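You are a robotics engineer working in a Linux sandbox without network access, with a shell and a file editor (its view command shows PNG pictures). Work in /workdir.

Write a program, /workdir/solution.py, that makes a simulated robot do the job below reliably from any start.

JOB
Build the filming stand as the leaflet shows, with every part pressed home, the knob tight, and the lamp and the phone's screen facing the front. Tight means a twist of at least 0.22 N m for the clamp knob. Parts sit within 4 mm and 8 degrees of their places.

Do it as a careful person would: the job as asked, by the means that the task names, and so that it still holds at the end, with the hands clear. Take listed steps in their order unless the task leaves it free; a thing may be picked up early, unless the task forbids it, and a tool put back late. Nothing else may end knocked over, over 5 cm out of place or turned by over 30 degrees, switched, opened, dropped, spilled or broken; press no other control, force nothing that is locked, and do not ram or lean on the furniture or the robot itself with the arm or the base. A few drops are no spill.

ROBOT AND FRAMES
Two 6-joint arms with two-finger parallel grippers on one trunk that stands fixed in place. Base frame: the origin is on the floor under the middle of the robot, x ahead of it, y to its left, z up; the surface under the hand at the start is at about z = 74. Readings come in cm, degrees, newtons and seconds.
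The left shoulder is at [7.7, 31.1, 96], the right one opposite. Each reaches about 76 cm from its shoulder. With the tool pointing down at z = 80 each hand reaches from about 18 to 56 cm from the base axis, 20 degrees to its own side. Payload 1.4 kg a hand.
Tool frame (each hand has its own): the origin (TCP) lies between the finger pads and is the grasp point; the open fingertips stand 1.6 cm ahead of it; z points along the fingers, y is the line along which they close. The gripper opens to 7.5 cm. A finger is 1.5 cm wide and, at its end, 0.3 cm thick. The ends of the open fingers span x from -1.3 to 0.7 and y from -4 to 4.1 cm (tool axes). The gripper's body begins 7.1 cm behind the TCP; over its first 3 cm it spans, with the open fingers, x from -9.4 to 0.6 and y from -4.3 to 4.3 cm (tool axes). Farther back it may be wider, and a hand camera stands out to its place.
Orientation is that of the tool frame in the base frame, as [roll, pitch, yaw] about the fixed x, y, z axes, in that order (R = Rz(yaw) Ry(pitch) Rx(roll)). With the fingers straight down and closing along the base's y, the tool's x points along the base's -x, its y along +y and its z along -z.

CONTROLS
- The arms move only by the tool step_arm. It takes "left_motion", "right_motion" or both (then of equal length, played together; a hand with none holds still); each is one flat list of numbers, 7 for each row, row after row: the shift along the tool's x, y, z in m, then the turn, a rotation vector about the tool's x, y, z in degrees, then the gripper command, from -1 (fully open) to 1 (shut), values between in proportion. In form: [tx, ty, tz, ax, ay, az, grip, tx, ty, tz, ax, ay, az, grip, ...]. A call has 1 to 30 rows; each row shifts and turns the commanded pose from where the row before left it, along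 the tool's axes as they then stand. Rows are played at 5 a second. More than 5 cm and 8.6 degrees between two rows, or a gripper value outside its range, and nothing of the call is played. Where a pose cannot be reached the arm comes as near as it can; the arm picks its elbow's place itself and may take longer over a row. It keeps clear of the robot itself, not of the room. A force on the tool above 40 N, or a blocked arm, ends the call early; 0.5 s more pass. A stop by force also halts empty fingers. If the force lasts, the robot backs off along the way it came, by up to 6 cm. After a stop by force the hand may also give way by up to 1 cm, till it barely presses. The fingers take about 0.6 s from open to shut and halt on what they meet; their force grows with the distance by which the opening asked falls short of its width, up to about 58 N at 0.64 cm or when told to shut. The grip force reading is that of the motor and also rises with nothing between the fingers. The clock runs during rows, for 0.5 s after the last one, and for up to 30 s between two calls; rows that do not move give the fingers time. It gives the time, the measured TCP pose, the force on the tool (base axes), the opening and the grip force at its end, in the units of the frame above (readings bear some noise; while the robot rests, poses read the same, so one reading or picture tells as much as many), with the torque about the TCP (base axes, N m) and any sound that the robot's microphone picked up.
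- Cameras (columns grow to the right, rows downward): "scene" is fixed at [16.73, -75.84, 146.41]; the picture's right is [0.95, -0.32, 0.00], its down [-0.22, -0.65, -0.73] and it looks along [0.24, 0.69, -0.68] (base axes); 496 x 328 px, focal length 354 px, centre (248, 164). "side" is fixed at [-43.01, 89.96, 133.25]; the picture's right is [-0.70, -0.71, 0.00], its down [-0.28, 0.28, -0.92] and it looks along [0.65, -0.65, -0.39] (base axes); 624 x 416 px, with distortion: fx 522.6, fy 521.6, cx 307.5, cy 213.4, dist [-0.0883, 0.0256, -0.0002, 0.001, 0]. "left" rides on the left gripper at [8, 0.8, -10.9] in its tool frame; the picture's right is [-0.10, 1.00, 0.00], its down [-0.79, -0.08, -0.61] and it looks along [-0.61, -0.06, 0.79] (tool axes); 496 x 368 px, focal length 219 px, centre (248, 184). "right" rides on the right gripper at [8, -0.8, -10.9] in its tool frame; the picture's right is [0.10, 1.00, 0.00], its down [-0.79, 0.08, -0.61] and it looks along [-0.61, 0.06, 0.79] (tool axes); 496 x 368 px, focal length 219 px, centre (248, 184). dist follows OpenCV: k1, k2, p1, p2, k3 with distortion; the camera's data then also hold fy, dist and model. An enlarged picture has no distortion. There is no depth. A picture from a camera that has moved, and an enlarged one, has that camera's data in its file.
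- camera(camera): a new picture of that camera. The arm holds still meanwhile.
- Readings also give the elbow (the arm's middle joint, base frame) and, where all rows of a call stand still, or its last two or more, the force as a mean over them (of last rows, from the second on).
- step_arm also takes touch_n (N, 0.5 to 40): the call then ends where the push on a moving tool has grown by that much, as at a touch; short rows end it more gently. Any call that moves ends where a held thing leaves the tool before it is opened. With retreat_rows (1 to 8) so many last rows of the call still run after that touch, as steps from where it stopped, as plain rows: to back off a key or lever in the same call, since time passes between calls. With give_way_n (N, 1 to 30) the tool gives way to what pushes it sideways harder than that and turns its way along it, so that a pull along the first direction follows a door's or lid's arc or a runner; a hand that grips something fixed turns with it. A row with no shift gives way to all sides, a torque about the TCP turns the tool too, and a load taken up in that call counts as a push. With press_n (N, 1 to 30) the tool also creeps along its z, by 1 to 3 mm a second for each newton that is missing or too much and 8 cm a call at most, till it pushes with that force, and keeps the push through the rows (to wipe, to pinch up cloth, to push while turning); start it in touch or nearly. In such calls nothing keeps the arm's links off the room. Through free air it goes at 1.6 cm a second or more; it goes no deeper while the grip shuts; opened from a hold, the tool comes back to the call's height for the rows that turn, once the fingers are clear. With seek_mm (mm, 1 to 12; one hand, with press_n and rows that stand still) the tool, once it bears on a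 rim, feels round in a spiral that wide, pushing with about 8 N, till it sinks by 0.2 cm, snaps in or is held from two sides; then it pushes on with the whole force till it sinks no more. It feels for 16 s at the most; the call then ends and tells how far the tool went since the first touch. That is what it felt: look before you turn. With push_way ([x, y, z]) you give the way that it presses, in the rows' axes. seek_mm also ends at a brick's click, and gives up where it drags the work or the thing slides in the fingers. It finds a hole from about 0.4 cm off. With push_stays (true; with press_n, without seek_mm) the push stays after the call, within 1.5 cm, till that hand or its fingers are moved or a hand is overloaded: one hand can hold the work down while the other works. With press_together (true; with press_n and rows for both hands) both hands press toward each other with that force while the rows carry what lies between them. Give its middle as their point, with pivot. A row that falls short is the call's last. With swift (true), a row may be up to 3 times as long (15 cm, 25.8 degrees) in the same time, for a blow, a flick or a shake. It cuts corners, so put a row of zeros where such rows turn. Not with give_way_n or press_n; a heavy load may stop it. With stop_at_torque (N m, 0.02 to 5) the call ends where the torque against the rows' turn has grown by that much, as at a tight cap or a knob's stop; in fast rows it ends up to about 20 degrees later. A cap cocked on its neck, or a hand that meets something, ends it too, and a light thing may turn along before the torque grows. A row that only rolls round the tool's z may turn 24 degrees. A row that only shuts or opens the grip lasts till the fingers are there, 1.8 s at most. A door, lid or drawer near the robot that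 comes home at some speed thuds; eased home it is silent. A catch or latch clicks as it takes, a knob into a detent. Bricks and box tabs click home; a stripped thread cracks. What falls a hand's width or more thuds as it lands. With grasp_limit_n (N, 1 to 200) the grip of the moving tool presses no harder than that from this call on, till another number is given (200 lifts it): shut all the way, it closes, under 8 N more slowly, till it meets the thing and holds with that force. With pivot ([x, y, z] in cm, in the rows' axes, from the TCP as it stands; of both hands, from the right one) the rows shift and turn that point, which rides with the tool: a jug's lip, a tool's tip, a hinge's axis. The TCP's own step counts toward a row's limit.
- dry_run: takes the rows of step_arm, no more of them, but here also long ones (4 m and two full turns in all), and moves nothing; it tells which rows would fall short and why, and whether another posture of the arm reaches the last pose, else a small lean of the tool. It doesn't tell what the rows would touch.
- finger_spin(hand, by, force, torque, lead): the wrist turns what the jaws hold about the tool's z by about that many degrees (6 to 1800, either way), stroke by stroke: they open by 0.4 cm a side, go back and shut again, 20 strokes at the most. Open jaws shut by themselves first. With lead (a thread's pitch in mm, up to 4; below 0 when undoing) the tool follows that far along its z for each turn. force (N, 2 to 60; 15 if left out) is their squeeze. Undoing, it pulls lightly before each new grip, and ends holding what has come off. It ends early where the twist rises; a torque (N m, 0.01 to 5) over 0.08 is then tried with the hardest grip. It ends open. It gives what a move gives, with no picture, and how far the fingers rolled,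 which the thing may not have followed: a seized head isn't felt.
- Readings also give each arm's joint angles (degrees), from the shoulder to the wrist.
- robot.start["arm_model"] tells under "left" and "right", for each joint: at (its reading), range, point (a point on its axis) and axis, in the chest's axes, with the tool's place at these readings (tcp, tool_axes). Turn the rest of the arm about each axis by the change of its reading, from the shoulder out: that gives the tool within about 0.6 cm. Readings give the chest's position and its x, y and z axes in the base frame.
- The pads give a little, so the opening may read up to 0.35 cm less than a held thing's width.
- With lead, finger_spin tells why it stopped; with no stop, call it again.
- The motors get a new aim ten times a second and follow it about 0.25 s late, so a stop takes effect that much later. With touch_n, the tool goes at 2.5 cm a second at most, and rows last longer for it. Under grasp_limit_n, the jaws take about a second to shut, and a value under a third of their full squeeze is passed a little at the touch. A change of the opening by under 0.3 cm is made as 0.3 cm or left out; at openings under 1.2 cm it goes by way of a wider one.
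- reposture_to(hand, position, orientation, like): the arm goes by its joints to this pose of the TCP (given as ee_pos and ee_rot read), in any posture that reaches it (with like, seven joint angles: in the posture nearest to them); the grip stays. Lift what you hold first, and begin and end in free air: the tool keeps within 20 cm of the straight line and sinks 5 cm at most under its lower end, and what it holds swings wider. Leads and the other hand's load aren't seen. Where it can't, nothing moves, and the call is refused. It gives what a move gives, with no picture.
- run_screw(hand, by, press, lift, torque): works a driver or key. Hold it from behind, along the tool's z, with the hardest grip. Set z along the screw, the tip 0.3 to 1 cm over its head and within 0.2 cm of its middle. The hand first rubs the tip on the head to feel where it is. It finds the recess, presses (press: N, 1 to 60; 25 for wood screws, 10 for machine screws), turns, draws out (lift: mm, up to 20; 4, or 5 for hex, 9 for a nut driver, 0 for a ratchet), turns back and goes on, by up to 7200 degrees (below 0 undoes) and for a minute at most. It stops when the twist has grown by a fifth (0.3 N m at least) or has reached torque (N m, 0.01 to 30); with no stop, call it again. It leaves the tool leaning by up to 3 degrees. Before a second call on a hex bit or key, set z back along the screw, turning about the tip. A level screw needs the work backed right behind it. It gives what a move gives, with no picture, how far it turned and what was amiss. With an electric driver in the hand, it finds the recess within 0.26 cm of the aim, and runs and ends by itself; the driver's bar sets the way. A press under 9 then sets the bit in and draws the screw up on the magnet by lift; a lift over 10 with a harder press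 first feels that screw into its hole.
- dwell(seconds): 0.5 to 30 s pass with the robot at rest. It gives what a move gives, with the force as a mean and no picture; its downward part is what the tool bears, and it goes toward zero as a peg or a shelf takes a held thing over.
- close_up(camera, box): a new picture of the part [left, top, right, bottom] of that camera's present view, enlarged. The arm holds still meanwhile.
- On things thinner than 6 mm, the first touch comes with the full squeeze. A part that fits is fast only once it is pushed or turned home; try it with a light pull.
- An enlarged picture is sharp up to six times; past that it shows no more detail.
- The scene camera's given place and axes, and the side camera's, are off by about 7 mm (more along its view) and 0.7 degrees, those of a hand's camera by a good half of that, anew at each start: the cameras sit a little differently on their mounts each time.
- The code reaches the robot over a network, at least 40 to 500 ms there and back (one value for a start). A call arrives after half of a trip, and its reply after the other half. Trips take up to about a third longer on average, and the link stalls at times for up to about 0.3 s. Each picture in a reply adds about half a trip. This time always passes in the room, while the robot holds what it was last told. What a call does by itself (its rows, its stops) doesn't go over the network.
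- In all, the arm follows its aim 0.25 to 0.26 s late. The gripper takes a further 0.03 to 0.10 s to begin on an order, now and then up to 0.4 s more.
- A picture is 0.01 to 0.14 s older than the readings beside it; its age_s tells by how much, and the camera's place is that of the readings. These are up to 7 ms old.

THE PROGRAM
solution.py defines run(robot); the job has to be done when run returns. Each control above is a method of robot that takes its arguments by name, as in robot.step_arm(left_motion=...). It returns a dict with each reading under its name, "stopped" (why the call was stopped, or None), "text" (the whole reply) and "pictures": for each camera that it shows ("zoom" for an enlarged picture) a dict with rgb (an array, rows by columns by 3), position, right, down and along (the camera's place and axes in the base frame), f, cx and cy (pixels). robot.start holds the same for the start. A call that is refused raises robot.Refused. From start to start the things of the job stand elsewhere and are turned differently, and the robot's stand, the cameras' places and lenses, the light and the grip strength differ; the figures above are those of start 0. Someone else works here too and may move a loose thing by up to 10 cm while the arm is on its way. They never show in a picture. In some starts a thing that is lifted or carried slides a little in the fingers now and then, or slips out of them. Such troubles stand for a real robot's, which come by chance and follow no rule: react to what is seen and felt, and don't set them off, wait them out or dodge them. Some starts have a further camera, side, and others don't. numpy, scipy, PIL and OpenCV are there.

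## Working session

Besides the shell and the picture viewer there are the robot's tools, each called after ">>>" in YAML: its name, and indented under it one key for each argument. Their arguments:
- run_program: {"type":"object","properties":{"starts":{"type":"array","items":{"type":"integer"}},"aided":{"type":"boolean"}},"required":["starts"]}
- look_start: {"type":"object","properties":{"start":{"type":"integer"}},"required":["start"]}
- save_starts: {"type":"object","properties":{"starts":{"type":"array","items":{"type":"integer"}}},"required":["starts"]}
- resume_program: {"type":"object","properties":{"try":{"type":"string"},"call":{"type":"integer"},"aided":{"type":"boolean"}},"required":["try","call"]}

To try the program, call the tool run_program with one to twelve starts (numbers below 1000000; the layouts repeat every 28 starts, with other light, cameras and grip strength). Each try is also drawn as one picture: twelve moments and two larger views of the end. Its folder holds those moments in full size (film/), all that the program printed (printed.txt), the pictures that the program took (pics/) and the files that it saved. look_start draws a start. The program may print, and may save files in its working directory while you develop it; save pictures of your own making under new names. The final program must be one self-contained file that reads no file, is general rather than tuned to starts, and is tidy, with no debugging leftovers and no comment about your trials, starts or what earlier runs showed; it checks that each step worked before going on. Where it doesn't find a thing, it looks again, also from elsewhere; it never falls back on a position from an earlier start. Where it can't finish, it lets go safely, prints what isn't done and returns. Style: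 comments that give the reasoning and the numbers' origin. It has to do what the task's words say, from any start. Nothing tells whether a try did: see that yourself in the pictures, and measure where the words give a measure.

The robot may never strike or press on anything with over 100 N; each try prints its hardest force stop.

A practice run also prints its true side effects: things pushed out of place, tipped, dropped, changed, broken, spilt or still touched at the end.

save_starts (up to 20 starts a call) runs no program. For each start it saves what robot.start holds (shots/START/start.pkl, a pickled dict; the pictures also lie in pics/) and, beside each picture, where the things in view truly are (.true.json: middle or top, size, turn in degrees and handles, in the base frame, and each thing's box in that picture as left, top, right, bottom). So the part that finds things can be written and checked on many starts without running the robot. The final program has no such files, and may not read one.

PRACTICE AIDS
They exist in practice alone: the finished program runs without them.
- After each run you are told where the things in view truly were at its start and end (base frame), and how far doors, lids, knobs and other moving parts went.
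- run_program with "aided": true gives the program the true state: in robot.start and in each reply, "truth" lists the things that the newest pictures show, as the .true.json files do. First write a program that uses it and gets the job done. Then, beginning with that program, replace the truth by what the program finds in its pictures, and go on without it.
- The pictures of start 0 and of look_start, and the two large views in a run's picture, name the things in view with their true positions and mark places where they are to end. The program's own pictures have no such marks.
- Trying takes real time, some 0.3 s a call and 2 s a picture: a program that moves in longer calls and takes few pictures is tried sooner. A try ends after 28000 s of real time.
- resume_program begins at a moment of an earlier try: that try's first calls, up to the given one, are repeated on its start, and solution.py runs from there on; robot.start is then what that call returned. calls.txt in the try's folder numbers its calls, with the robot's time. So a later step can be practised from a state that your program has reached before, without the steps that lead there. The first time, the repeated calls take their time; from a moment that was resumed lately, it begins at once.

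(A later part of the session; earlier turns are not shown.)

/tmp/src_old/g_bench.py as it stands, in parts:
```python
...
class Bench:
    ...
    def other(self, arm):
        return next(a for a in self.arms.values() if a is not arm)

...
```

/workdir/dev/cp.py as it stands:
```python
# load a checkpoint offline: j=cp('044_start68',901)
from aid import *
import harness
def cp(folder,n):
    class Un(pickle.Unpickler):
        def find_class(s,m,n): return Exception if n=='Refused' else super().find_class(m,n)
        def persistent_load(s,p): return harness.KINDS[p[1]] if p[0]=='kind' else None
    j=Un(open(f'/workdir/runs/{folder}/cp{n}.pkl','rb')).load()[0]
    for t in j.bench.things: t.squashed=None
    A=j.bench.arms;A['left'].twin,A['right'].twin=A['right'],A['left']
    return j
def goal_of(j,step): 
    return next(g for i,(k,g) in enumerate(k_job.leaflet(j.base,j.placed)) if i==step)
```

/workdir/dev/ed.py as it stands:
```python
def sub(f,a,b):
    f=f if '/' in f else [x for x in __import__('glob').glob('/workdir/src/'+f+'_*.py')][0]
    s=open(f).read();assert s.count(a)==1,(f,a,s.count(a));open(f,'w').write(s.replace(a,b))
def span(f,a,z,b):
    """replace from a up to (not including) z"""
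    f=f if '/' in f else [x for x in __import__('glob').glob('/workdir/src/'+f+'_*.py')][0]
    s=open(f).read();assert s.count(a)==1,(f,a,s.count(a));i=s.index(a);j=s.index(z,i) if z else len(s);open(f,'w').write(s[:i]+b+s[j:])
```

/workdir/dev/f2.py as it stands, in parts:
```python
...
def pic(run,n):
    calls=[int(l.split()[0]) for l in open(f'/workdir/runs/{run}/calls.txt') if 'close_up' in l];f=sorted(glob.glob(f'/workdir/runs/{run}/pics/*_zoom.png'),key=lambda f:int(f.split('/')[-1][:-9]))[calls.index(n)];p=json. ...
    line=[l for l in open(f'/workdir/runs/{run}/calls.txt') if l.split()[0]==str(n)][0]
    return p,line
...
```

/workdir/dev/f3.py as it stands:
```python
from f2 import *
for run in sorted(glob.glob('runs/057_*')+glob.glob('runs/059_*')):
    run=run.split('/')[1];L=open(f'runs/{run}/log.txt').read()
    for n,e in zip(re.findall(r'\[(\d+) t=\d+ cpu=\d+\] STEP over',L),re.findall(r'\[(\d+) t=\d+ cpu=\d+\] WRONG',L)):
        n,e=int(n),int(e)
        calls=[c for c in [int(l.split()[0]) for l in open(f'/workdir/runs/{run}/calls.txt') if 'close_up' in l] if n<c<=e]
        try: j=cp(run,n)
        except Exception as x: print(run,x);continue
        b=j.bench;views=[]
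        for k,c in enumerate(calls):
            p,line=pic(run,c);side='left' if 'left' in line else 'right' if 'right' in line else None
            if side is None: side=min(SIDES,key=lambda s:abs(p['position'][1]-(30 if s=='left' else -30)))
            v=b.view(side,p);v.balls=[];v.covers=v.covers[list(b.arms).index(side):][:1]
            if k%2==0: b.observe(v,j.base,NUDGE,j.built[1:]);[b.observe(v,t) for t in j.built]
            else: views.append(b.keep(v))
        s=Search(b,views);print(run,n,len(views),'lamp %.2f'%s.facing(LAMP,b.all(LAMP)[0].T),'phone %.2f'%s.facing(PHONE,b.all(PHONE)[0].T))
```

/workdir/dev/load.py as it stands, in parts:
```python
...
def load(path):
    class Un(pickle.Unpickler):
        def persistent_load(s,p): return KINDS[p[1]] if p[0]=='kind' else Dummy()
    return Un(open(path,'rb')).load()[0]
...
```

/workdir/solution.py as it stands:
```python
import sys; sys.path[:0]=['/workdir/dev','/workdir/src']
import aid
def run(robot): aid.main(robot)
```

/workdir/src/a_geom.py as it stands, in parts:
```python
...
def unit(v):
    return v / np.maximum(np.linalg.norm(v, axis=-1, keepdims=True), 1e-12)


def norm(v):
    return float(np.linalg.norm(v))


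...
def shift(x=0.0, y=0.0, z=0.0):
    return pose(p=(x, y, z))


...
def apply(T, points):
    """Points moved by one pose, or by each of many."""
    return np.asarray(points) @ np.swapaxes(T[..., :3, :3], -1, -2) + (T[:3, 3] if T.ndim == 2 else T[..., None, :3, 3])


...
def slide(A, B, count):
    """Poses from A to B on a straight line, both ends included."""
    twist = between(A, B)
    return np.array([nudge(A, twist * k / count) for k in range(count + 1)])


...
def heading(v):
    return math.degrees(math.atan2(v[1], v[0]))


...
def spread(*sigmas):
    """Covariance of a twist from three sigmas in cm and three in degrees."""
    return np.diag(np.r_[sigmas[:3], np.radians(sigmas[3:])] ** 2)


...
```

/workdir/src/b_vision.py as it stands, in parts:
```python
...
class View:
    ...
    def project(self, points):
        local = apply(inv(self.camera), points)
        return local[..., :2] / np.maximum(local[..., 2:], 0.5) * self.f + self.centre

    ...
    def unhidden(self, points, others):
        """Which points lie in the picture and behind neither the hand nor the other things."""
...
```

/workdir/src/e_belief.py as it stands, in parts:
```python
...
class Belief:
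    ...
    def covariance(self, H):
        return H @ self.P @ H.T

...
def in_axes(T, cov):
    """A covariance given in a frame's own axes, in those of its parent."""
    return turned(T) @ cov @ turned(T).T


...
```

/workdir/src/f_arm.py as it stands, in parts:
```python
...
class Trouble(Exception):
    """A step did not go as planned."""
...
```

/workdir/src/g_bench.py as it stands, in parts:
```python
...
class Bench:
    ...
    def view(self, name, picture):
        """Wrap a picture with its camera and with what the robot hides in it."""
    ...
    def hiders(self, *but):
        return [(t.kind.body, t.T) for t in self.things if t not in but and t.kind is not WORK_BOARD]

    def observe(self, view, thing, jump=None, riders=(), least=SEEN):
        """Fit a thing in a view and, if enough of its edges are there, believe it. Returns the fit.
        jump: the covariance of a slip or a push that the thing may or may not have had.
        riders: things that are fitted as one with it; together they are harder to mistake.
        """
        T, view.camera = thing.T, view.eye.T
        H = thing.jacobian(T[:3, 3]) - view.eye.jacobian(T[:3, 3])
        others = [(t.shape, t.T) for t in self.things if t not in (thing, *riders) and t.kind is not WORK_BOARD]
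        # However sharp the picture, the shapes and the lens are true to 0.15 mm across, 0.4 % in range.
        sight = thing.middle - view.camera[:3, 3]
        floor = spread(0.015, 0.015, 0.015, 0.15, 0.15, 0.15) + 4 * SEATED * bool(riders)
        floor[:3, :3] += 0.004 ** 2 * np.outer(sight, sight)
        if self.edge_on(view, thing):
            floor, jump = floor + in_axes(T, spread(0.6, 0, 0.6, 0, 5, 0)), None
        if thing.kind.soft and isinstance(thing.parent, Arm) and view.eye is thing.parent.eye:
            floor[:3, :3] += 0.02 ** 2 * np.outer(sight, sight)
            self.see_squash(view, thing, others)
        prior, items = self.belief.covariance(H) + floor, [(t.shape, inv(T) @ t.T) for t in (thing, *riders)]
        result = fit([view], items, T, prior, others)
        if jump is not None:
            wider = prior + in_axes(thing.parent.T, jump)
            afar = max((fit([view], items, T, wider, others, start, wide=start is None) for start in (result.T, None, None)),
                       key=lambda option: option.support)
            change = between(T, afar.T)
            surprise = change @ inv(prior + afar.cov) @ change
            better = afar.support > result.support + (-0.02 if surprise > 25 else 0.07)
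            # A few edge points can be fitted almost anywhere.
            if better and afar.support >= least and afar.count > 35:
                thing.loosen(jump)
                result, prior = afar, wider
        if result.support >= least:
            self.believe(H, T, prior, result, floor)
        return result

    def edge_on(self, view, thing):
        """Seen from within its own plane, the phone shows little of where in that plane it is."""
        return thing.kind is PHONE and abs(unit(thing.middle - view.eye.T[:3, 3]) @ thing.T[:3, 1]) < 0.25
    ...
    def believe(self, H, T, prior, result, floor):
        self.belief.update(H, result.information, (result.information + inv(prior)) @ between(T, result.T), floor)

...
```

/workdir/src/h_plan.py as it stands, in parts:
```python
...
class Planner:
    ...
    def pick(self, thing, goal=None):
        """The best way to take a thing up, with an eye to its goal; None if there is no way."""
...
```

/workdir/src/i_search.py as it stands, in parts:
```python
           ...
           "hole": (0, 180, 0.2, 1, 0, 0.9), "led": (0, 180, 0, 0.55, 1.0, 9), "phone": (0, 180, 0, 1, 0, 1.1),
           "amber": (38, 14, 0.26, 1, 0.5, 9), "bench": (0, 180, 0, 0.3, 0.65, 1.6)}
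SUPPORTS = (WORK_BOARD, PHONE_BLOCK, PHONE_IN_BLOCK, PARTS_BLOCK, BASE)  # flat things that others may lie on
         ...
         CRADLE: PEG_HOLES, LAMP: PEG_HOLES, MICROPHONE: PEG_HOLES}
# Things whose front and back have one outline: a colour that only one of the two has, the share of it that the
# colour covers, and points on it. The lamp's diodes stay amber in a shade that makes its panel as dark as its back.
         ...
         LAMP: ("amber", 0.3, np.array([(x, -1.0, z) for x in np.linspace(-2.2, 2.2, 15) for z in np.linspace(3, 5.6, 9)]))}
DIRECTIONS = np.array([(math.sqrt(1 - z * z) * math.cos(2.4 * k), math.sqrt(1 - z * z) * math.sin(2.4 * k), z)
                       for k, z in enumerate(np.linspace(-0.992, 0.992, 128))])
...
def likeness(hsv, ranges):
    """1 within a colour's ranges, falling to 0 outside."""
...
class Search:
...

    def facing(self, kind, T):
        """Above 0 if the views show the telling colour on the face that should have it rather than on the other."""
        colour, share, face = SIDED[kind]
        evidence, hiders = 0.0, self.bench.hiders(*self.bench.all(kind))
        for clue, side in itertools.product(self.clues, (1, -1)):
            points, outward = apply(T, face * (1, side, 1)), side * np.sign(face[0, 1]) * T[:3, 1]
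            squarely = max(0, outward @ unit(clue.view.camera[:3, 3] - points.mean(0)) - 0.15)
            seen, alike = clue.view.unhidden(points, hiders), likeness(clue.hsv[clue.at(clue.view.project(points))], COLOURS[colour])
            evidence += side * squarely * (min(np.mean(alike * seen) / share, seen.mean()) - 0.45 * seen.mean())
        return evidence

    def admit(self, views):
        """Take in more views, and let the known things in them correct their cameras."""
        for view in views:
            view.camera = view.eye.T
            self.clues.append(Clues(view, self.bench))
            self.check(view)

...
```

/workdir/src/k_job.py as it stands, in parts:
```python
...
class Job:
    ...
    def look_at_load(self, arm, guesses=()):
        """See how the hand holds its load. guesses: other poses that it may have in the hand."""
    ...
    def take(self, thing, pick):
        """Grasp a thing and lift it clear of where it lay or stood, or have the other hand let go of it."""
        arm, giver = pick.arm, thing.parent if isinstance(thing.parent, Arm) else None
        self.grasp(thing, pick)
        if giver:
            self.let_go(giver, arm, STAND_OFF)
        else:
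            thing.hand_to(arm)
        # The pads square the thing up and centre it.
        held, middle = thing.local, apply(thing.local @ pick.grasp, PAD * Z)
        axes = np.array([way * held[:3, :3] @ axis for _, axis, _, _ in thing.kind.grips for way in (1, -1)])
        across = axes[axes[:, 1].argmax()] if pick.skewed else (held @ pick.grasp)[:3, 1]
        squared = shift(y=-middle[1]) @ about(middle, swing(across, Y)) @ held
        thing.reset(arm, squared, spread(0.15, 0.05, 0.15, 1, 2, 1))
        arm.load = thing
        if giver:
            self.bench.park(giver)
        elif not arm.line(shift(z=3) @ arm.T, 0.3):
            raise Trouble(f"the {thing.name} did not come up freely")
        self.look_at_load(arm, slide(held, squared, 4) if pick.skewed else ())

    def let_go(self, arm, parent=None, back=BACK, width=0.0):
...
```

```bash
cd /workdir && ./l2 211 "STEP windscreen" "" 170 | head -40; ./l2 213 "STEP windscreen" "" 170 | head -50
```

```text
runs/059_start211
[973 t=1762 cpu=167] STEP windscreen 
 adopt windscreen .22 clear [29.7 -6.5 76.3] tilt 89 1 views
 adopt windscreen .36 clear [29.7 -6.5 76.3] tilt 87 2 views
[978 t=1778 cpu=170] GRASP windscreen left cost 11.2 slant 17 at [29.7 -6.5 76.3] grip [-.57 .33 1.54]
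 width 2.31 want 3.1 off [-.19 .24 -.18 .4 .21 .38]
 in hand [.01 . -.17 -12.12 1.31 -4.11]
 direct 9.6
 direct 9.7
 direct 9.7
 direct 9.7
 direct 9.7
 direct 9.7
 direct 9.7
 direct 9.7
[1016 t=1873 cpu=204] SAYS Trying again: no way to carry the windscreen.
[1017 t=1874 cpu=204] STEP windscreen 
 direct 9.7
 direct 9.7
 direct 9.8
 direct 9.8
 direct 9.7
 direct 9.7
 direct 9.6
 direct 9.6
[1033 t=1925 cpu=239] SAYS Trying again: no way to carry the windscreen.
[1034 t=1926 cpu=239] STEP windscreen afresh
[1034 t=1926 cpu=241] PUT [30.59 38.41 76.21]
 adopt windscreen .28 clear [32.1 37.1 76.2] tilt 87 1 views
[1043 t=1944 cpu=242] GRASP windscreen left cost 7.9 slant 37 at [32.1 37.1 76.2] grip [-.54 . 1.75]
 width 2.26 want 3.1 off [.12 -.04 -.11 -.28 -.04 -.38]
 in hand [.26 -.02 -.01 .7 2.09 .48]
 direct 6.6
[1055 t=1963 cpu=243] FIT left cost 6.6 slant 52 short .0
 tap[1071] aim [-.01 -.01] hover [-.04 .03] land [-.19 .03] h -1.00 rot [-. .7 -.2]
 [1072 t=1988 cpu=247] sink off [-.06 .01 .06 -.09 .48 .04] h .06
 [1076 t=1992 cpu=248] left high .10 
[1076 t=1992 cpu=248] GRASP windscreen left cost .8 slant 15 at [39.2 22.3 86.3] grip [-.16 .09 1.98]
 width 2.91 want 3.1 off [-. .11 -.06 -.01 -.01 .19]
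 [1088 t=2017.0] step_arm {} stopped: None {'heard': 'snap'}
runs/059_start213
[954 t=1708 cpu=131] STEP windscreen 
 adopt windscreen .26 clear [71.3 -6.5 75.6] tilt 90 1 views
[958 t=1720 cpu=137] GRASP windscreen right cost 15.3 slant 52 skew at [71.4 -6.5 75.6] grip [-.61 -1.13 .77]
 width 2.17 want 3.260620323272295 off [.65 .08 .77 .18 -.42 -.28]
 rethink windscreen right [-.26 -.4 -.3 5.43 -1.11 -2.61] pad [-.69 -.47 1.75]
 in hand [-.14 -.36 -.72 4.72 3.11 -8.79]
 direct inf
[969 t=1745 cpu=141] PUT [37.34 -22.17 76.2]
[976 t=1767 cpu=142] GRASP windscreen right cost 5.9 slant 15 at [37.3 -24. 76.2] grip [-.18 -.65 1.12]
 width 2.31 want 3.1 off [.08 -.01 -.04 -.6 .14 -.38]
 in hand [.06 .01 -.04 .5 1.41 -.19]
 direct inf
[994 t=1802 cpu=143] GRASP windscreen left cost 5.9 slant 56 at [43.3 -8.1 96.7] grip [-.06 . 3.2]
 width 2.66 want 3.1 off [.07 -.08 .05 -.36 -1.07 .72]
 in hand [-.07 .11 -.01 -1.1 3.49 .65]
 direct .6
[1018 t=1844 cpu=144] FIT left cost .6 slant 8 short .0
 tap[1039] aim [. .01] hover [-.03 .01] land [-.12 -.04] h -.86 rot [.1 .3 -.3]
 [1044 t=1884 cpu=148] sink off [-.08 -.04 1.44 -.17 -.83 -.17] h 1.44
 [1048 t=1887 cpu=149] left high 2.51 
[1048 t=1887 cpu=150] GRASP windscreen left cost 1.2 slant 13 at [41.7 21.4 88.6] grip [-.18 -.05 3.18]
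 width 3.04 want 3.1 off [-.1 -.01 -.06 -.55 -.23 .41]
 [1073 t=1925 cpu=150] push snap False lever .6
 [1077 t=1928 cpu=150] left high 2.81 
[1077 t=1928 cpu=151] GRASP windscreen left cost 1.3 slant 12 at [41.6 21.4 88.9] grip [-.13 .13 1.98]
 width 2.94 want 3.1 off [-.08 -.01 .06 -.24 .29 -.23]
 [1096 t=1956 cpu=152] push snap False lever .6
 [1100 t=1959 cpu=152] left high 2.37 
[1100 t=1959 cpu=153] GRASP windscreen left cost 1.2 slant 13 at [41.6 21.5 88.5] grip [-.13 .13 1.98]
 width 2.9 want 3.1 off [-.06 .02 -.12 -.38 -.09 .18]
 [1120 t=1983 cpu=153] push snap False lever .5
 [1124 t=1986 cpu=154] left high 2.17 
[1124 t=1986 cpu=154] SAYS Trying again: the windscreen does not go home.
[1127 t=1991 cpu=154] STEP windscreen 
 [1130 t=1994 cpu=154] left high 2.22 
[1130 t=1994 cpu=155] GRASP windscreen left cost .9 slant 14 at [41.6 21.4 88.3] grip [-.17 .17 1.96]
 width 2.94 want 3.1 off [-.1 .08 -.02 .11 .5 .1]
 [1146 t=2018 cpu=155] push snap False lever .2
 [1150 t=2021 cpu=156] left high .06 
[1150 t=2021 cpu=157] GRASP windscreen left cost .9 slant 14 at [41.5 21.5 86.2] grip [-.09 .16 1.98]
 width 2.94 want 3.1 off [-.05 -.07 -.01 .02 .47 .27]
 [1162 t=2037.9] step_arm {} stopped: None {'heard': 'snap'}
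 [1165 t=2041 cpu=157] push snap True lever .3
 [1169 t=2044 cpu=157] left high -.00 
[1169 t=2044 cpu=157] STEP over
[1181 t=2080 cpu=162] WRONG [] {'shutt': np.float64(-.02), 'colum': np.float64(0.08), 'sleev': np.float64(-.03), 'short': np.float64(0.03), 'long ': np.float64(0.04), 'me
[1181 t=2080 cpu=162] SAYS The stand is built and checked.
```

```bash
cd /workdir && cat >> dev/f3.py <<'E'
        T=b.all(LAMP)[0].T;pts=SIDED[LAMP][2];hid=b.hiders(*b.all(LAMP))
        for clue in s.clues:
            for side in (1,-1):
                P=apply(T,pts*(1,side,1));sq=-side*T[:3,1]@unit(clue.view.camera[:3,3]-P.mean(0));seen=clue.view.unhidden(P,hid)>0
                if sq>.15 and seen.mean()>.1:
                    h=clue.hsv[clue.at(clue.view.project(P))].astype(float)[seen]
                    print('   ','front' if side>0 else 'back ','sq %.2f seen %.2f'%(sq,seen.mean()),'s',np.percentile(h[:,1]/250,(50,90)).round(2),'v',np.percentile(h[:,2]/80,(10,90)).round(2),'hue',np.percentile(h[:,0]*1.5,50),'amber %.2f black %.2f'%(likeness(h,COLOURS['amber']).mean(),likeness(h,COLOURS['black']).mean()))
E
./py dev/f3.py 2>&1 | cut -c1-120 | tail -50
```

```text
    front sq 0.25 seen 1.00 s [0.1  0.18] v [0.96 1.1 ] hue 51.0 amber 0.04 black 0.00
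    front sq 0.30 seen 0.99 s [0.1  0.15] v [0.93 1.04] hue 54.0 amber 0.01 black 0.00
    back  sq 0.26 seen 1.00 s [0.04 0.08] v [0.29 0.31] hue 54.0 amber 0.00 black 1.00
057_start202 972 3 lamp 0.09 phone 0.17
    front sq 0.33 seen 0.94 s [0.15 0.27] v [0.79 0.92] hue 46.5 amber 0.25 black 0.14
    back  sq 0.21 seen 1.00 s [0.08 0.1 ] v [0.29 0.31] hue 31.5 amber 0.00 black 1.00
057_start203 1043 3 lamp 0.03 phone 0.13
    front sq 0.26 seen 1.00 s [0.18 0.26] v [0.94 1.08] hue 49.5 amber 0.36 black 0.00
    front sq 0.32 seen 0.98 s [0.12 0.17] v [1.   1.09] hue 48.0 amber 0.03 black 0.00
    back  sq 0.22 seen 1.00 s [0.06 0.07] v [0.32 0.35] hue 37.5 amber 0.00 black 1.00
057_start204 994 3 lamp -0.07 phone 0.14
    front sq 0.29 seen 1.00 s [0.12 0.2 ] v [0.92 1.06] hue 49.5 amber 0.11 black 0.00
    front sq 0.32 seen 0.96 s [0.1  0.15] v [0.87 1.04] hue 51.0 amber 0.01 black 0.02
    back  sq 0.18 seen 1.00 s [0.06 0.08] v [0.31 0.35] hue 39.0 amber 0.00 black 1.00
057_start205 1067 3 lamp 0.24 phone 0.14
    front sq 0.37 seen 1.00 s [0.14 0.23] v [0.78 0.98] hue 45.0 amber 0.22 black 0.11
    front sq 0.50 seen 0.89 s [0.14 0.42] v [0.8  1.01] hue 43.5 amber 0.34 black 0.07
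057_start206 1082 3 lamp 0.02 phone 0.14
    front sq 0.27 seen 1.00 s [0.09 0.16] v [0.99 1.09] hue 51.0 amber 0.01 black 0.00
    front sq 0.32 seen 0.98 s [0.15 0.24] v [0.92 1.06] hue 54.0 amber 0.21 black 0.01
    back  sq 0.23 seen 1.00 s [0.06 0.06] v [0.29 0.31] hue 37.5 amber 0.00 black 1.00
057_start209 1787 3 lamp -0.03 phone 0.17
    front sq 0.27 seen 1.00 s [0.11 0.19] v [0.96 1.09] hue 43.5 amber 0.07 black 0.00
    front sq 0.33 seen 0.96 s [0.12 0.18] v [0.94 1.02] hue 43.5 amber 0.06 black 0.00
    back  sq 0.23 seen 1.00 s [0.07 0.1 ] v [0.3  0.32] hue 30.0 amber 0.00 black 1.00
059_start210 1047 3 lamp -0.03 phone 0.15
    front sq 0.33 seen 0.96 s [0.1  0.16] v [0.92 1.05] hue 42.0 amber 0.04 black 0.00
    back  sq 0.22 seen 1.00 s [0.02 0.04] v [0.31 0.32] hue 55.5 amber 0.00 black 1.00
059_start211 1095 3 lamp 0.02 phone 0.11
    front sq 0.21 seen 1.00 s [0.08 0.09] v [0.94 1.03] hue 52.5 amber 0.00 black 0.00
    front sq 0.23 seen 1.00 s [0.08 0.15] v [0.92 1.06] hue 54.0 amber 0.01 black 0.00
    front sq 0.50 seen 0.40 s [0.12 0.32] v [0.8  0.96] hue 49.5 amber 0.31 black 0.12
059_start212 1070 3 lamp -0.21 phone 0.23
    front sq 0.20 seen 1.00 s [0.12 0.16] v [0.28 0.29] hue 223.5 amber 0.00 black 1.00
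    front sq 0.35 seen 0.95 s [0.12 0.15] v [0.2  0.22] hue 222.0 amber 0.00 black 1.00
    back  sq 0.33 seen 1.00 s [0.26 0.35] v [0.9  0.98] hue 42.0 amber 0.74 black 0.00
059_start212 2425 3 lamp 0.05 phone 0.11
    front sq 0.20 seen 1.00 s [0.06 0.08] v [0.9  0.98] hue 57.0 amber 0.00 black 0.00
    front sq 0.24 seen 0.78 s [0.07 0.16] v [0.88 1.03] hue 51.0 amber 0.02 black 0.01
    front sq 0.51 seen 0.53 s [0.12 0.4 ] v [0.74 0.91] hue 51.0 amber 0.30 black 0.17
059_start213 1169 3 lamp 0.04 phone 0.10
    front sq 0.24 seen 1.00 s [0.08 0.09] v [0.89 0.96] hue 46.5 amber 0.00 black 0.00
    front sq 0.19 seen 1.00 s [0.07 0.14] v [0.88 1.01] hue 40.5 amber 0.00 black 0.02
    front sq 0.49 seen 0.51 s [0.15 0.38] v [0.78 0.92] hue 46.5 amber 0.34 black 0.14
059_start214 948 3 lamp -0.03 phone 0.15
    front sq 0.31 seen 0.94 s [0.09 0.14] v [0.9 1. ] hue 42.0 amber 0.00 black 0.01
    back  sq 0.24 seen 1.00 s [0.05 0.06] v [0.29 0.3 ] hue 33.0 amber 0.00 black 1.00
059_start215 1094 3 lamp 0.01 phone 0.26
    front sq 0.34 seen 0.98 s [0.12 0.22] v [1.04 1.14] hue 43.5 amber 0.11 black 0.00
    back  sq 0.20 seen 1.00 s [0.07 0.08] v [0.35 0.36] hue 37.5 amber 0.00 black 1.00
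```

```bash
cd /workdir && cat > /tmp/e1.py <<'E'
from ed import *
span('i','# Things whose front and back have one outline','DIRECTIONS = ','''# Things whose front and back have one outline: colours that only one of the two has, with the share of it that each
# covers, and points on it. The lamp's panel is pale; in a shade that hides this, its diodes still show amber.
SIDED = {PHONE: ({"purple": 1.0}, np.array([(x, 0.45, z) for x in range(-6, 7, 2) for z in (3.5, 5, 6)])),
         LAMP: ({"pale": 1.0, "amber": 0.3}, np.array([(x, -1.0, z) for x in np.linspace(-2.2, 2.2, 15) for z in np.linspace(3, 5.6, 9)]))}
''')
sub('i','''"amber": (38, 14, 0.26, 1, 0.5, 9), "bench"''','''"pale": (0, 180, 0, 1, 0.92, 9), "amber": (38, 14, 0.26, 1, 0.5, 9), "bench"''')
span('i','    def facing(self, kind, T):','    def admit(','''    def facing(self, kind, T):
        """Above 0 if the views show the telling colours on the face that should have them rather than on the other."""
        colours, face = SIDED[kind]
        evidence, hiders = 0.0, self.bench.hiders(*self.bench.all(kind))
        for clue, side in itertools.product(self.clues, (1, -1)):
            points, outward = apply(T, face * (1, side, 1)), side * np.sign(face[0, 1]) * T[:3, 1]
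            squarely = max(0, outward @ unit(clue.view.camera[:3, 3] - points.mean(0)) - 0.15)
            seen, hsv = clue.view.unhidden(points, hiders), clue.hsv[clue.at(clue.view.project(points))]
            shown = sum(np.mean(seen * likeness(hsv, COLOURS[colour])) / share for colour, share in colours.items())
            evidence += side * squarely * (min(shown, seen.mean()) - 0.45 * seen.mean())
        return evidence

''')
sub('g','''        floor = spread(0.015, 0.015, 0.015, 0.15, 0.15, 0.15) + 4 * SEATED * bool(riders)
''','''        floor, play = spread(0.015, 0.015, 0.015, 0.15, 0.15, 0.15), 4 * SEATED * bool(riders)
''')
sub('g','''        prior, items = self.belief.covariance(H) + floor, [''','''        prior, items = self.belief.covariance(H) + floor + play, [''')
sub('g','''surprise = change @ inv(prior + afar.cov) @ change''','''surprise = change @ inv(prior - play + afar.cov) @ change''')
sub('g','''            self.believe(H, T, prior, result, floor)
        return result''','''            self.believe(H, T, prior, result, floor + play)
        return result''')
E
./py /tmp/e1.py; ./py dev/f3.py 2>&1 | grep -v "^ " | cut -c1-120 | tail -50;./py dev/f2.py 212 200 204 206 208 215 2>&1 | grep -v "^ "| cut -c1-150 | tail -50
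```

```text
057_start200 1234 3 lamp 0.13 phone 0.24
Traceback (most recent call last):
IndexError: tuple index out of range
059_start212 facing 0.23 score 0.31 True
057_start200 facing 0.37 score 0.33 True
057_start204 facing 0.28 score 0.44 True
057_start206 facing 0.12 score 0.37 True
057_start208 facing 0.06 score 0.47 False
059_start215 facing 0.38 score 0.26 TrueTraceback (most recent call last):
  File "/tmp/e1.py", line 26, in <module>
    sub('g','''            self.believe(H, T, prior, result, floor)
    ~~~^^^^^^^^^^^^^^^^^^^^^^^^^^^^^^^^^^^^^^^^^^^^^^^^^^^^^^^^^^^^
            return result''','''            self.believe(H, T, prior, result, floor + play)
            ^^^^^^^^^^^^^^^^^^^^^^^^^^^^^^^^^^^^^^^^^^^^^^^^^^^^^^^^^^^^^^^^^^^^^^^^^^^^^^^
            return result''')
            ^^^^^^^^^^^^^^^^^
  File "/workdir/dev/ed.py", line 3, in sub
    s=open(f).read();assert s.count(a)==1,(f,a,s.count(a));open(f,'w').write(s.replace(a,b))
                            ^^^^^^^^^^^^^
AssertionError: ('/workdir/src/g_bench.py', '            self.believe(H, T, prior, result, floor)\n        return result', 2)
```

```bash
cd /workdir && awk '/STEP windscreen/{f=1} f' runs/059_start211/log.txt | grep -v "settle\|cands" | sed -n '8,30p' | cut -c1-150; awk '/STEP windscreen/{f=1} f' runs/059_start213/log.txt | grep "windscreen sup" | sed -n '12,40p' | cut -c1-120
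```

```text
  width 2.31 want 3.1 off [-0.19  0.24 -0.18  0.4   0.21  0.38]
  o250 [999] windscreen sup 0.87 n 146 d [-0.2   0.05  0.02 12.9  -1.15  0.38] 
  in hand [  0.01   0.    -0.17 -12.12   1.31  -4.11]
  direct 9.6
  o251 [1002] windscreen sup 0.73 n 147 d [-0.01  0.02 -0.01  0.34 -0.25 13.3 ] 
  direct 9.7
  o252 [1004] windscreen sup 0.71 n 148 d [-0.02 -0.01  0.   -0.22  0.33 12.32] 
  direct 9.7
  o253 [1006] windscreen sup 0.78 n 151 d [ 0.01 -0.    0.   -0.02  0.2  13.97] 
  direct 9.7
  o254 [1008] windscreen sup 0.73 n 140 d [-0.02  0.03 -0.01 -0.1   0.19 11.66] 
  direct 9.7
  o255 [1010] windscreen sup 0.73 n 135 d [ 0.01 -0.03  0.01 -0.3   0.29 11.89] 
  direct 9.7
  o256 [1012] windscreen sup 0.75 n 130 d [ 0.01 -0.04  0.02 -0.28  0.3  12.93] 
  direct 9.7
  o257 [1014] windscreen sup 0.71 n 136 d [ 0.01  0.03 -0.01  0.28 -0.18 13.86] 
  direct 9.7
  o258 [1016] windscreen sup 0.69 n 148 d [-0.01 -0.01 -0.   -0.16 -0.06 12.62] 
[1016 t=1873 cpu=204] SAYS Trying again: no way to carry the windscreen.
CHECKPOINT 1017 windscreen
[1017 t=1874 cpu=204] STEP windscreen 
  direct 9.7
  o243 [1019] windscreen sup 0.69 n 47 d [ 0.04 -0.1  -0.12  0.18 -0.13 -0.07] 
  o244 [1023] windscreen sup 0.68 n 93 d [-0.06  0.01  0.07 -0.13 -0.35  0.2 ] 
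  o245 [1026] windscreen sup 0.43 n 62 d [  0.37  -0.14  -1.07 -12.01 -15.82   1.2 ] 
  o246 [1032] windscreen sup 0.30 n 12 d [ 0.28  0.02  0.07  0.39 -0.25 -0.31] 
  o247 [1033] windscreen sup 0.75 n 15 d [-0.17  0.03  0.16  0.61  0.28  0.03] 
  o248 [1034] windscreen sup 0.30 n 149 d [ 0.38 -0.37 -1.09 -0.64 -0.    0.78] 
  o250 [1048] windscreen sup 0.38 n 165 d [ 0.06 -0.05  0.08  0.66  1.27 -1.24] 
  o251 [1052] windscreen sup 0.52 n 174 d [-0.05 -0.    0.23  1.31  0.2   2.02] 
  o253 [1077] windscreen sup 0.57 n 174 d [-0.08  0.01  0.07  2.02  0.64 -2.2 ] 
  o254 [1079] windscreen sup 0.35 n 174 d [ 0.07  0.27  0.16 -0.3  -0.87 -0.89] 
  o256 [1100] windscreen sup 0.59 n 174 d [-0.03  0.14  0.49  1.45  0.35 -1.62] 
  o257 [1102] windscreen sup 0.62 n 174 d [ 0.02  0.09  0.06  0.94 -0.13  1.67] 
  o259 [1124] windscreen sup 0.65 n 174 d [-0.02  0.17  0.28  1.08 -0.15  1.61] 
  o261 [1130] windscreen sup 0.73 n 176 d [ 0.01  0.16 -0.05  5.15  0.15  0.46] 
  o262 [1132] windscreen sup 0.76 n 174 d [-0.02  0.16  0.01  0.48  0.2  -0.21] 
  o264 [1150] windscreen sup 0.74 n 174 d [-0.05  0.17  0.25  0.13 -0.4  -0.76] 
  o265 [1152] windscreen sup 0.74 n 174 d [-0.01  0.1   0.14 -0.1  -0.2  -0.58] 
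  o267 [1169] windscreen sup 0.73 n 174 d [ 0.01  0.2   0.11 -0.13 -0.6  -0.73] 
  o268 [1171] windscreen sup 0.56 n 35 d [ 0.   -0.04 -0.05  0.15 -0.01  0.08] 
  o269 [1176] windscreen sup 0.70 n 31 d [ 0.02  0.06 -0.13  0.01  0.06 -0.03] 
  o270 [1180] windscreen sup 0.74 n 23 d [-0.01 -0.02 -0.03 -0.03 -0.    0.08] 
  o271 [1181] windscreen sup 0.60 n 56 d [ 0.04 -0.04  0.09  1.49  0.73  0.67] 
  o272 [1181] windscreen sup 0.65 n 46 d [ 0.04 -0.02 -0.06 -0.09 -0.07  0.07] 
  o273 [1181] windscreen sup 0.72 n 45 d [-0.02 -0.04  0.02 -0.04  0.05  0.04] 
```

```bash
cd /workdir && grep -n "self.believe(H, T, prior, result, floor)" src/g_bench.py; sed -n 150,160p src/g_bench.py; cat > /tmp/e1.py <<'E'
from ed import *
sub('g','''        if result.support >= least:
            self.believe(H, T, prior, result, floor)
        return result

    def edge_on''','''        if result.support >= least:
            # No picture tells how a round thing is turned about its axis.
            self.believe(H, T, prior, result, floor + play + in_axes(T, spread(0, 0, 0, 0, 0, 90)) * (thing.kind.turns > 4))
        return result

    def edge_on''')
E
./py /tmp/e1.py; sed -i 's/SIDED\[LAMP\]\[2\]/SIDED[LAMP][1]/' dev/f3.py; ./py dev/f3.py 2>&1 | grep -v "^ " | cut -c1-120 | tail -50; grep -n "turns=" src/d_parts.py | cut -c1-140
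```

```text
123:            self.believe(H, T, prior, result, floor)
158:            self.believe(H, T, prior, result, floor)
        view = self.picture(arm.side, apply(arm.T, fingers.corners[fingers.corners[:, 2] > -2]), 1.5)
        view.covers = []
        T = arm.T
        H = arm.jacobian(T[:3, 3]) - arm.eye.jacobian(T[:3, 3])
        floor = spread(0.03, 0.02, 0.05, 0.3, 0.3, 0.3)
        prior = self.belief.covariance(H) + floor
        result = fit([view], [(fingers, np.eye(4))], T, prior)
        if result.support > 0.4:
            self.believe(H, T, prior, result, floor)
        return result

057_start200 1234 3 lamp 0.13 phone 0.24
057_start201 1140 3 lamp 0.19 phone 0.15
057_start202 972 3 lamp 0.12 phone 0.17
057_start203 1043 3 lamp 0.18 phone 0.13
057_start204 994 3 lamp 0.17 phone 0.14
057_start205 1067 3 lamp 0.30 phone 0.14
057_start206 1082 3 lamp 0.19 phone 0.14
057_start209 1787 3 lamp 0.19 phone 0.17
059_start210 1047 3 lamp 0.13 phone 0.15
059_start211 1095 3 lamp 0.15 phone 0.11
059_start212 1070 3 lamp -0.21 phone 0.23
059_start212 2425 3 lamp 0.17 phone 0.11
059_start213 1169 3 lamp 0.16 phone 0.10
059_start214 948 3 lamp 0.13 phone 0.15
059_start215 1094 3 lamp 0.13 phone 0.26
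18:    def __init__(self, name, solids, body=None, turns=1, rests=(-Z,), steady=1, grips=(), mass=0.03, soft=False):
71:              box(3.0, 4.8, 0, 1.6, "white"), turns=2, rests=[-Z, X, Z], steady=2,
76:              turns=4, rests=[(1, 0, 0.054), -Z], mass=0.15,
79:              turns=4, rests=[-Z, X], grips=both_ways((0, 0, 1.2), 3.2))
84:            lathe([(1.87, 0), (1.87, 2.0)], "black", sides=12), turns=24, rests=[-Z, X, Z], steady=2, grips=all_round(1.2, 3.6))
86:              PEG + box(15.6, 1.8, 1.4, 3.4, "light"), turns=2, rests=[Y, Z], mass=0.05,
98:                  turns=4, rests=[(1, 0, 0.088)],
107:                  lathe([(1.62, 0), (1.62, 3.2), (1.0, 4.0)], "orange", sides=12), turns=24, rests=[X, -Z], steady=2,
115:WORK_BOARD = Kind("work board", box(84, 35, 0, 0.6, "mat"), turns=2)
```

```bash
cd /workdir && sed -n '/def line/,/def settle/p;/def follow/,/def line/p' src/f_arm.py | head -70; grep -n "class Link" -A32 src/f_arm.py
```

```text
    def follow(self, way, speed=1.0, force=(0, 0, 0), **options):
        """Go through joint waypoints, easing in and out; at speed 1 a row is 3.5 cm or 6 degrees."""
        way = np.vstack([self.q, way])
        poses = forward(way, self.side)
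        lengths = [max(far / 3.5, angle / 6, np.abs(b - a).max() / 6) + 1e-6
                   for a, b, A, B in zip(way, way[1:], poses, poses[1:]) for far, angle in [apart(A, B)]]
        marks, stops = np.r_[0, np.cumsum(lengths)], [0.0]
        while stops[-1] < marks[-1]:
            done = stops[-1]
            stops.append(done + min(speed, 0.25 + 0.6 * done, 0.08 + 0.4 * (marks[-1] - done)))
        Q = np.array([np.interp(stops, marks, joint) for joint in way.T]).T
        # A joint is led only while it has further to go than its shortest slip.
        pace = np.diff(Q, axis=0)
        lead = self.friction(Q[1:]) * np.sign(pace) * (np.abs(pace) > 0.01) * (np.ptp(Q, axis=0) > 0.25)
        return self.play(self.rest(Q[1:], force) + lead, **options)

    def line(self, T, speed=0.4, **options):
    def line(self, T, speed=0.4, **options):
        """Take the tool to a pose on a straight line."""
        return self.follow(self.joints(slide(self.T, T, 1 + int(apart(self.T, T)[0]))[1:]), speed, **options)

    def settle(self, T, point, allowed, tries=6):
29:class Link:
30-    """The robot, with an ear for catches: they snap as they take, and pop as they let go."""
31-
32-    def __init__(self, robot):
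33-        self.robot, self.start, self.Refused, self.open_catches = robot, robot.start, robot.Refused, 0
34-
35-    def call(self, control, **arguments):
36-        reply = getattr(self.robot, control)(**arguments)
37-        heard = str(reply.get("heard"))
38-        self.open_catches += heard.count("pop") - heard.count("snap")
39-        return reply
40-
41-
42-class Arm:
43-    """Also the frame of its tool. Joint angles are always those that the motors read."""
44-
45-    def __init__(self, robot, side, room):
46-        self.robot, self.side, self.belief = robot, side, room.belief
47-        self.offsets = self.belief.add(np.diag([0.45, 0.5, 0.45, 2.3, 1.9, 2.5]) ** 2)
48-        self.flex = self.belief.add(np.diag(0.3 * FLEX + 0.01) ** 2)
49-        self.wobble = self.belief.add(WOBBLE)
50-        self.root = Frame(room, shift(*foot(side)) @ turn(Y, -0.7), spread(1.0, 0.3, 0.4, 0.4, 0.6, 0.1))
51-        self.load, self.opening, self.slack = None, WIDEST, np.zeros(6)
52-        self.q = inverse(self._read_pose(robot.start), side)
53-        self.take(robot.start)
54-        self.mount = inv(self._read_pose(robot.start)) @ camera_pose(robot.start["pictures"][side])
55-        self.eye = Frame(self, self.mount, spread(0.4, 0.3, 0.45, 0.3, 0.3, 0.3))
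56-        self.aim = None  # the commanded joint angles, while they are known
57-        self.twin = None  # the other arm
58-
59-    # ---- where the arm truly is
60-
61-    def _weight(self, q):
```

```bash
cd /workdir && awk '/^\[1083 /{f=1} f' runs/059_start212/log.txt | grep "heard\|stopped" | cut -c1-150; ./l2 212 "^.2106 " "" 170 | sed -n '1,6p;18,24p'; grep -n "def tool_at" -B14 -A16 src/h_plan.py | sed -n 1,50p
```

```text
  [1096 t=2172.6] step_arm {} stopped: None {'heard': 'pop'}
  [2353 t=3942.8] step_arm {} stopped: None {'heard': 'snap'}
runs/059_start212
[2106 t=3548 cpu=226] STEP lamp afresh
 direct .5
[2110 t=3559 cpu=227] FIT right cost 12.5 slant 13 short .0
 tap[2124] aim [-. -.02] hover [-.05 -.01] land [-.03 -.09] h .21 rot [.2 -.1 -.1]
 tap[2128] aim [.05 .06] hover [.02 -.01] land [.01 -.09] h .26 rot [.2 -.2 -.]
 tap[2204] aim [. .15] hover [.06 .21] land [.04 .07] h .14 rot [.3 . -.3]
 tap[2208] aim [-.15 .16] hover [-.05 .15] land [.01 .06] h .21 rot [-. -.3 -.6]
 tap[2212] aim [-.2 .13] hover [-.13 .09] land [-.28 -.12] h -.93 rot [-.5 .4 -.2]
 [2215 t=3695 cpu=235] sink off [-.22 -.07 .22 -.37 .22 -.13] h .22
 [2223 t=3705 cpu=235] push snap False lever .8
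[2236 t=3738 cpu=237] SAYS Trying again: the lamp is not in its seat.
[2237 t=3741 cpu=237] STEP lamp 
99-
100-    @property
101-    def T(self):
102-        return self.goal.T @ self.symmetry
103-
104-    @property
105-    def mouth(self):
106-        return apply(self.T, self.tip) + self.goal.depth * Z
107-
108-    @property
109-    def offset(self):
110-        """From where the leading point is to end, to where it is."""
111-        return apply(self.arm.load.T, self.tip) - apply(self.T, self.tip)
112-
113:    def tool_at(self, height):
114-        """The tool's pose at which its load is this far above its end."""
115-        return shift(z=height) @ self.T @ inv(self.arm.load.local)
116-
117-
118-def slant(tools):
119-    return np.degrees(np.arccos(np.clip(-tools[..., 2, 2], -1, 1)))
120-
121-
122-def wrist_lever(tools):
123-    """How far to the side of the TCP the wrist stands."""
124-    return np.linalg.norm(tools[..., :2, 0] * TOOL[0] + tools[..., :2, 2] * TOOL[1], axis=-1)
125-
126-
127-def strain(arm, tools, rise=0.0, back=BACK, easy_slant=40):
128-    """The cost of working at each tool pose: more near the joints' limits, and more aslant."""
129-    room = leeway(arm.joints(tools, True))
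```

```bash
cd /workdir && cat > dev/f4.py <<'E'
from f2 import *
run='059_start212';j=cp(run,1301);b=j.bench
calls=[c for c in [int(l.split()[0]) for l in open(f'/workdir/runs/{run}/calls.txt') if 'close_up' in l] if 1301<c<1325]
for k,c in enumerate(calls):
    p,line=pic(run,c);side=next((s for s in ('left','right','scene','side') if s in line),None)
    if side is None: side=min(b.eyes,key=lambda s:norm(b.eyes[s].T[:3,3]-p['position']))
    v=b.view(side,p)
    if k==0: continue
    w=b.observe(v,j.base,NUDGE if k==1 else None,j.built[1:])
    r=[b.observe(v,t).support for t in j.built]
    print(c,side,'whole %.2f'%w.support,'yaw %.1f'%heading(j.base.T[:,0]),j.base.T[:2,3].round(2),np.round(r,1))
E
./py dev/f4.py 2>&1 | cut -c1-170 | tail; grep -n "2437\|^end\|base" runs/059_start212/printed.txt | head -5
```

```text
1306 right whole 0.64 yaw -91.3 [33.71 12.48] [0.7 0.7 0.  0.  0.  0.  0.6 0.  0.  0.6 0.7 0.  0.6 0. ]
1312 right whole 0.62 yaw -91.4 [33.81 12.43] [0.7 0.9 0.  0.5 0.  0.  0.7 0.  0.7 0.9 0.7 0.  0.6 0. ]
1315 side whole 0.22 yaw -91.8 [33.75 12.46] [0.1 0.4 0.2 0.1 0.3 0.4 0.2 0.3 0.3 0.  0.2 0.3 0.  0.5]
1316 scene whole 0.60 yaw -91.6 [33.74 12.24] [0.4 0.7 0.  0.  0.  0.  0.6 0.  0.7 0.7 0.7 0.  0.5 0. ]
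1317 right whole 0.65 yaw -91.6 [33.75 12.24] [0.7 0.8 0.  0.6 0.  0.  0.7 0.  0.  0.  0.  0.  0.  0. ]
```

```bash
cd /workdir && cat > /tmp/e1.py <<'E'
from ed import *
sub('k','''        elif not arm.line(shift(z=3) @ arm.T, 0.3):
            raise Trouble(f"the {thing.name} did not come up freely")
        self.look_at_load(arm, slide(held, squared, 4) if pick.skewed else ())
''','''        else:
            self.draw_up(arm)
        self.look_at_load(arm, slide(held, squared, 4) if pick.skewed else ())

    def draw_up(self, arm):
        """Lift the load by 3 cm. The soft arm pulls with some 15 N for that, and a catch may hold 25."""
        T = shift(z=3) @ arm.T
        for force in (0, 6, 12):
            if not arm.line(T, 0.3, force=force * Z):
                break
            if arm.T[2, 3] > T[2, 3] - 1.5:
                return
        raise Trouble(f"the {arm.load.name} did not come up freely")
''')
E
./py /tmp/e1.py; cat dev/build.py; cp -r src /tmp/src_bak6
```

```text
"""build.py final|dev : write solution.py"""
import sys,glob,re
HEAD='''"""Build the filming stand of the leaflet with two soft arms and their cameras.

The things are found by fitting their shapes to the edges in the pictures. One Kalman filter holds
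their poses together with the errors of the arms and the cameras. For each part a planner chooses
a grasp, a pass to the other hand or a stop on the table. The part is then tapped into its seat,
pressed or screwed home, and looked at. Each step is tried again from whatever a mishap has left.
"""
'''
def final():
    out=[HEAD]
    for f in sorted(glob.glob('/workdir/src/[a-z]_*.py')):
        s=open(f).read()
        m=re.match(r'from [a-z]_\w+ import \*\n+',s)
        out.append(('\n\n'+s[m.end():] if m else s).rstrip('\n')+'\n')
    return ''.join(out)
DEV="import sys; sys.path[:0]=['/workdir/dev','/workdir/src']\nimport aid\ndef run(robot): aid.main(robot)\n"
if __name__=='__main__':
    open('/workdir/solution.py','w').write(final() if sys.argv[1]=='final' else DEV)
    open('/workdir/dev/final_copy.py','w').write(final())
```

```bash
cd /workdir && sed -n 61,213p src/f_arm.py
```

```text
    def _weight(self, q):
        return gravity_torques(chain(q, self.side), self.load.kind.mass if self.load else 0.0)

    def _error(self, q):
        x = self.belief.x
        return x[self.offsets] + x[self.wobble] + (FLEX + x[self.flex]) * self._weight(q) - self.slack

    def frames(self, q):
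        return self.root.T @ shift(*-foot(self.side)) @ chain(q + self._error(q), self.side)

    def joints(self, T, rough=False):
        """The readings at which the tool truly has this pose (or each of many)."""
        q = inverse(shift(*foot(self.side)) @ inv(self.root.T) @ T, self.side)
        return q - (self.belief.x[self.offsets] if rough else self._error(q))

    @property
    def T(self):
        key = self.q.tobytes(), self.slack.tobytes(), self.belief.x[:self.root.slot.stop].tobytes(), self.load
        if getattr(self, "_key", None) != key:
            self._key, self._frames = key, self.frames(self.q)
        return self._frames[6]

    def jacobian(self, point):
        H, J = self.root.jacobian(point), joint_twists(self.frames(self.q), point)
        H[:, self.offsets], H[:, self.wobble], H[:, self.flex] = J, J, J * self._weight(self.q)
        return H

    # ---- readings

    def _read_pose(self, reply):
        return euler_pose(reply[self.side + "_ee_pos"], reply[self.side + "_ee_rot"])

    def take(self, reply, way=()):
        self.reply, self.width = reply, reply[self.side + "_width"]
        self.moved_to(self._read_pose(reply), way)

    def moved_to(self, read_pose, way=()):
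        """Note new readings; the way there tells on which side of its backlash each joint lies."""
        q = inverse(read_pose, self.side)
        self.slack = np.clip(self.slack + q - self.q, -BACKLASH, BACKLASH)
        for passed in way:
            self.slack = np.where(np.abs(q - passed) > 0.8, BACKLASH * np.sign(q - passed), self.slack)
        self.belief.fade(self.wobble, math.exp(-norm(q - self.q) / 40), WOBBLE)
        self.q = q

    # ---- commands

    def resync(self):
        """Make the command known again, and free of any push, by commanding the pose that is read."""
        T = forward(self.rest(self.q), self.side)
        try:
            self.take(self.robot.call("reposture_to", hand=self.side, position=T[:3, 3].tolist(), orientation=euler_angles(T).tolist()))
            self.aim = inverse(T, self.side)
        except self.robot.Refused:
            self.aim = self.rest(self.q)

    def rest(self, q, force=(0, 0, 0)):
        """The command under which the arm stays at q, bears its load and exerts a force at the TCP."""
        frames = chain(q, self.side)
        weight = 9.81 * self.load.kind.mass if self.load else 0.0
        return q + torques(frames, frames[..., 6, :3, 3], np.asarray(force) + weight * Z) / STIFFNESS

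    def friction(self, q):
        """The stretch that keeps each joint sliding; it grows by an eighth of the joint's load."""
        return FRICTION + np.abs(self._weight(q)) / 8 / STIFFNESS

    def play(self, aims, **options):
        """Command these joint angles, one row each. False if the robot stopped short."""
        if self.aim is None:
            self.resync()
        poses = forward(np.vstack([self.aim, aims]), self.side)
        steps = []
        for A, B in zip(poses, poses[1:]):
            far, angle = apart(A, B)
            between_rows = slide(A, B, max(1, math.ceil(max(far / 4.8, angle / 8.3))))
            steps += list(inv(between_rows[:-1]) @ between_rows[1:])
        grip = 1 - 2 * self.opening / WIDEST
        rows = [[*D[:3, 3] / 100, *np.degrees(rotvec(D[:3, :3])), grip] for D in steps]
        way = [self.q] + list(aims[:-3])
        for first in range(0, len(rows), 30):
            reply = self.robot.call("step_arm", **{self.side + "_motion": np.ravel(rows[first:first + 30]).tolist()}, **options)
            self.take(reply, way if first + 30 >= len(rows) else ())
            short = reply["stopped"] or any("out of reach" in key for key in reply)
            self.aim = None if short else np.array(aims[-1])
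            if reply["stopped"]:
                # A stop resets the commands of both arms.
                self.twin.aim = None
            if self.load and self.width < 0.4:
                self.aim = None
                raise Trouble(f"the {self.load.name} slipped out of the hand")
            if short:
                return False
        return True

    def follow(self, way, speed=1.0, force=(0, 0, 0), **options):
        """Go through joint waypoints, easing in and out; at speed 1 a row is 3.5 cm or 6 degrees."""
        way = np.vstack([self.q, way])
        poses = forward(way, self.side)
        lengths = [max(far / 3.5, angle / 6, np.abs(b - a).max() / 6) + 1e-6
                   for a, b, A, B in zip(way, way[1:], poses, poses[1:]) for far, angle in [apart(A, B)]]
        marks, stops = np.r_[0, np.cumsum(lengths)], [0.0]
        while stops[-1] < marks[-1]:
            done = stops[-1]
            stops.append(done + min(speed, 0.25 + 0.6 * done, 0.08 + 0.4 * (marks[-1] - done)))
        Q = np.array([np.interp(stops, marks, joint) for joint in way.T]).T
        # A joint is led only while it has further to go than its shortest slip.
        pace = np.diff(Q, axis=0)
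        lead = self.friction(Q[1:]) * np.sign(pace) * (np.abs(pace) > 0.01) * (np.ptp(Q, axis=0) > 0.25)
        return self.play(self.rest(Q[1:], force) + lead, **options)

    def line(self, T, speed=0.4, **options):
        """Take the tool to a pose on a straight line."""
        return self.follow(self.joints(slide(self.T, T, 1 + int(apart(self.T, T)[0]))[1:]), speed, **options)

    def settle(self, T, point, allowed, tries=6):
        """Bring the tool to a pose. allowed: the covariance of a harmless error about the point.

        A joint slips by no less than 0.3 degrees and stops some 0.12 degrees from its aim, so
        each try moves only those few joints that promise the smallest error.
        """
        weights = inv(np.linalg.cholesky(allowed))
        boost = np.zeros(6)
        for _ in range(tries + 1):
            error = weights @ lever(point - self.T[:3, 3]) @ between(self.T, T)
            if norm(error) < 1 or _ == tries:
                break
            J = weights @ joint_twists(self.frames(self.q), point)
            best = norm(error) ** 2, np.zeros(6)
            for chosen in map(np.array, itertools.product((0, 1), repeat=6)):
                step = np.linalg.solve((J * chosen).T @ (J * chosen) + 0.01 * np.eye(6), (J * chosen).T @ error)
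                step = np.sign(step) * np.maximum(np.abs(step), 0.3) * chosen
                left = norm(J @ step - error) ** 2 + ((0.12 * J * chosen) ** 2).sum()
                best = min(best, (left, step), key=lambda option: option[0])
            step, before = best[1], self.q
            if not step.any():
                break
            self.play([self.rest(self.q + step) + np.sign(step) * (self.friction(self.q) + boost)] * 2)
            boost = np.where((step != 0) & (np.abs(self.q - before) < 0.1), boost + 0.22, 0)
        if norm(error) > 4:
            # So large a miss tells that the command is not what it is thought to be.
            self.aim = None
        return norm(error)

    def grip(self, opening, limit=FULL_GRIP):
        """Work the fingers, and wait until they are there or bear on something, with a force up to the limit."""
        self.opening, before = float(np.clip(opening, 0, WIDEST)), np.inf
        for _ in range(6):
            self.play([self.rest(self.q)], grasp_limit_n=limit)
            force = self.reply[self.side + "_gripper_force"]
            bearing = self.width > self.opening and (force > 20 or force > limit / 2 and self.width > before - 0.1)
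            if bearing or abs(self.width - self.opening) < 0.3:
                break
            before = self.width
```

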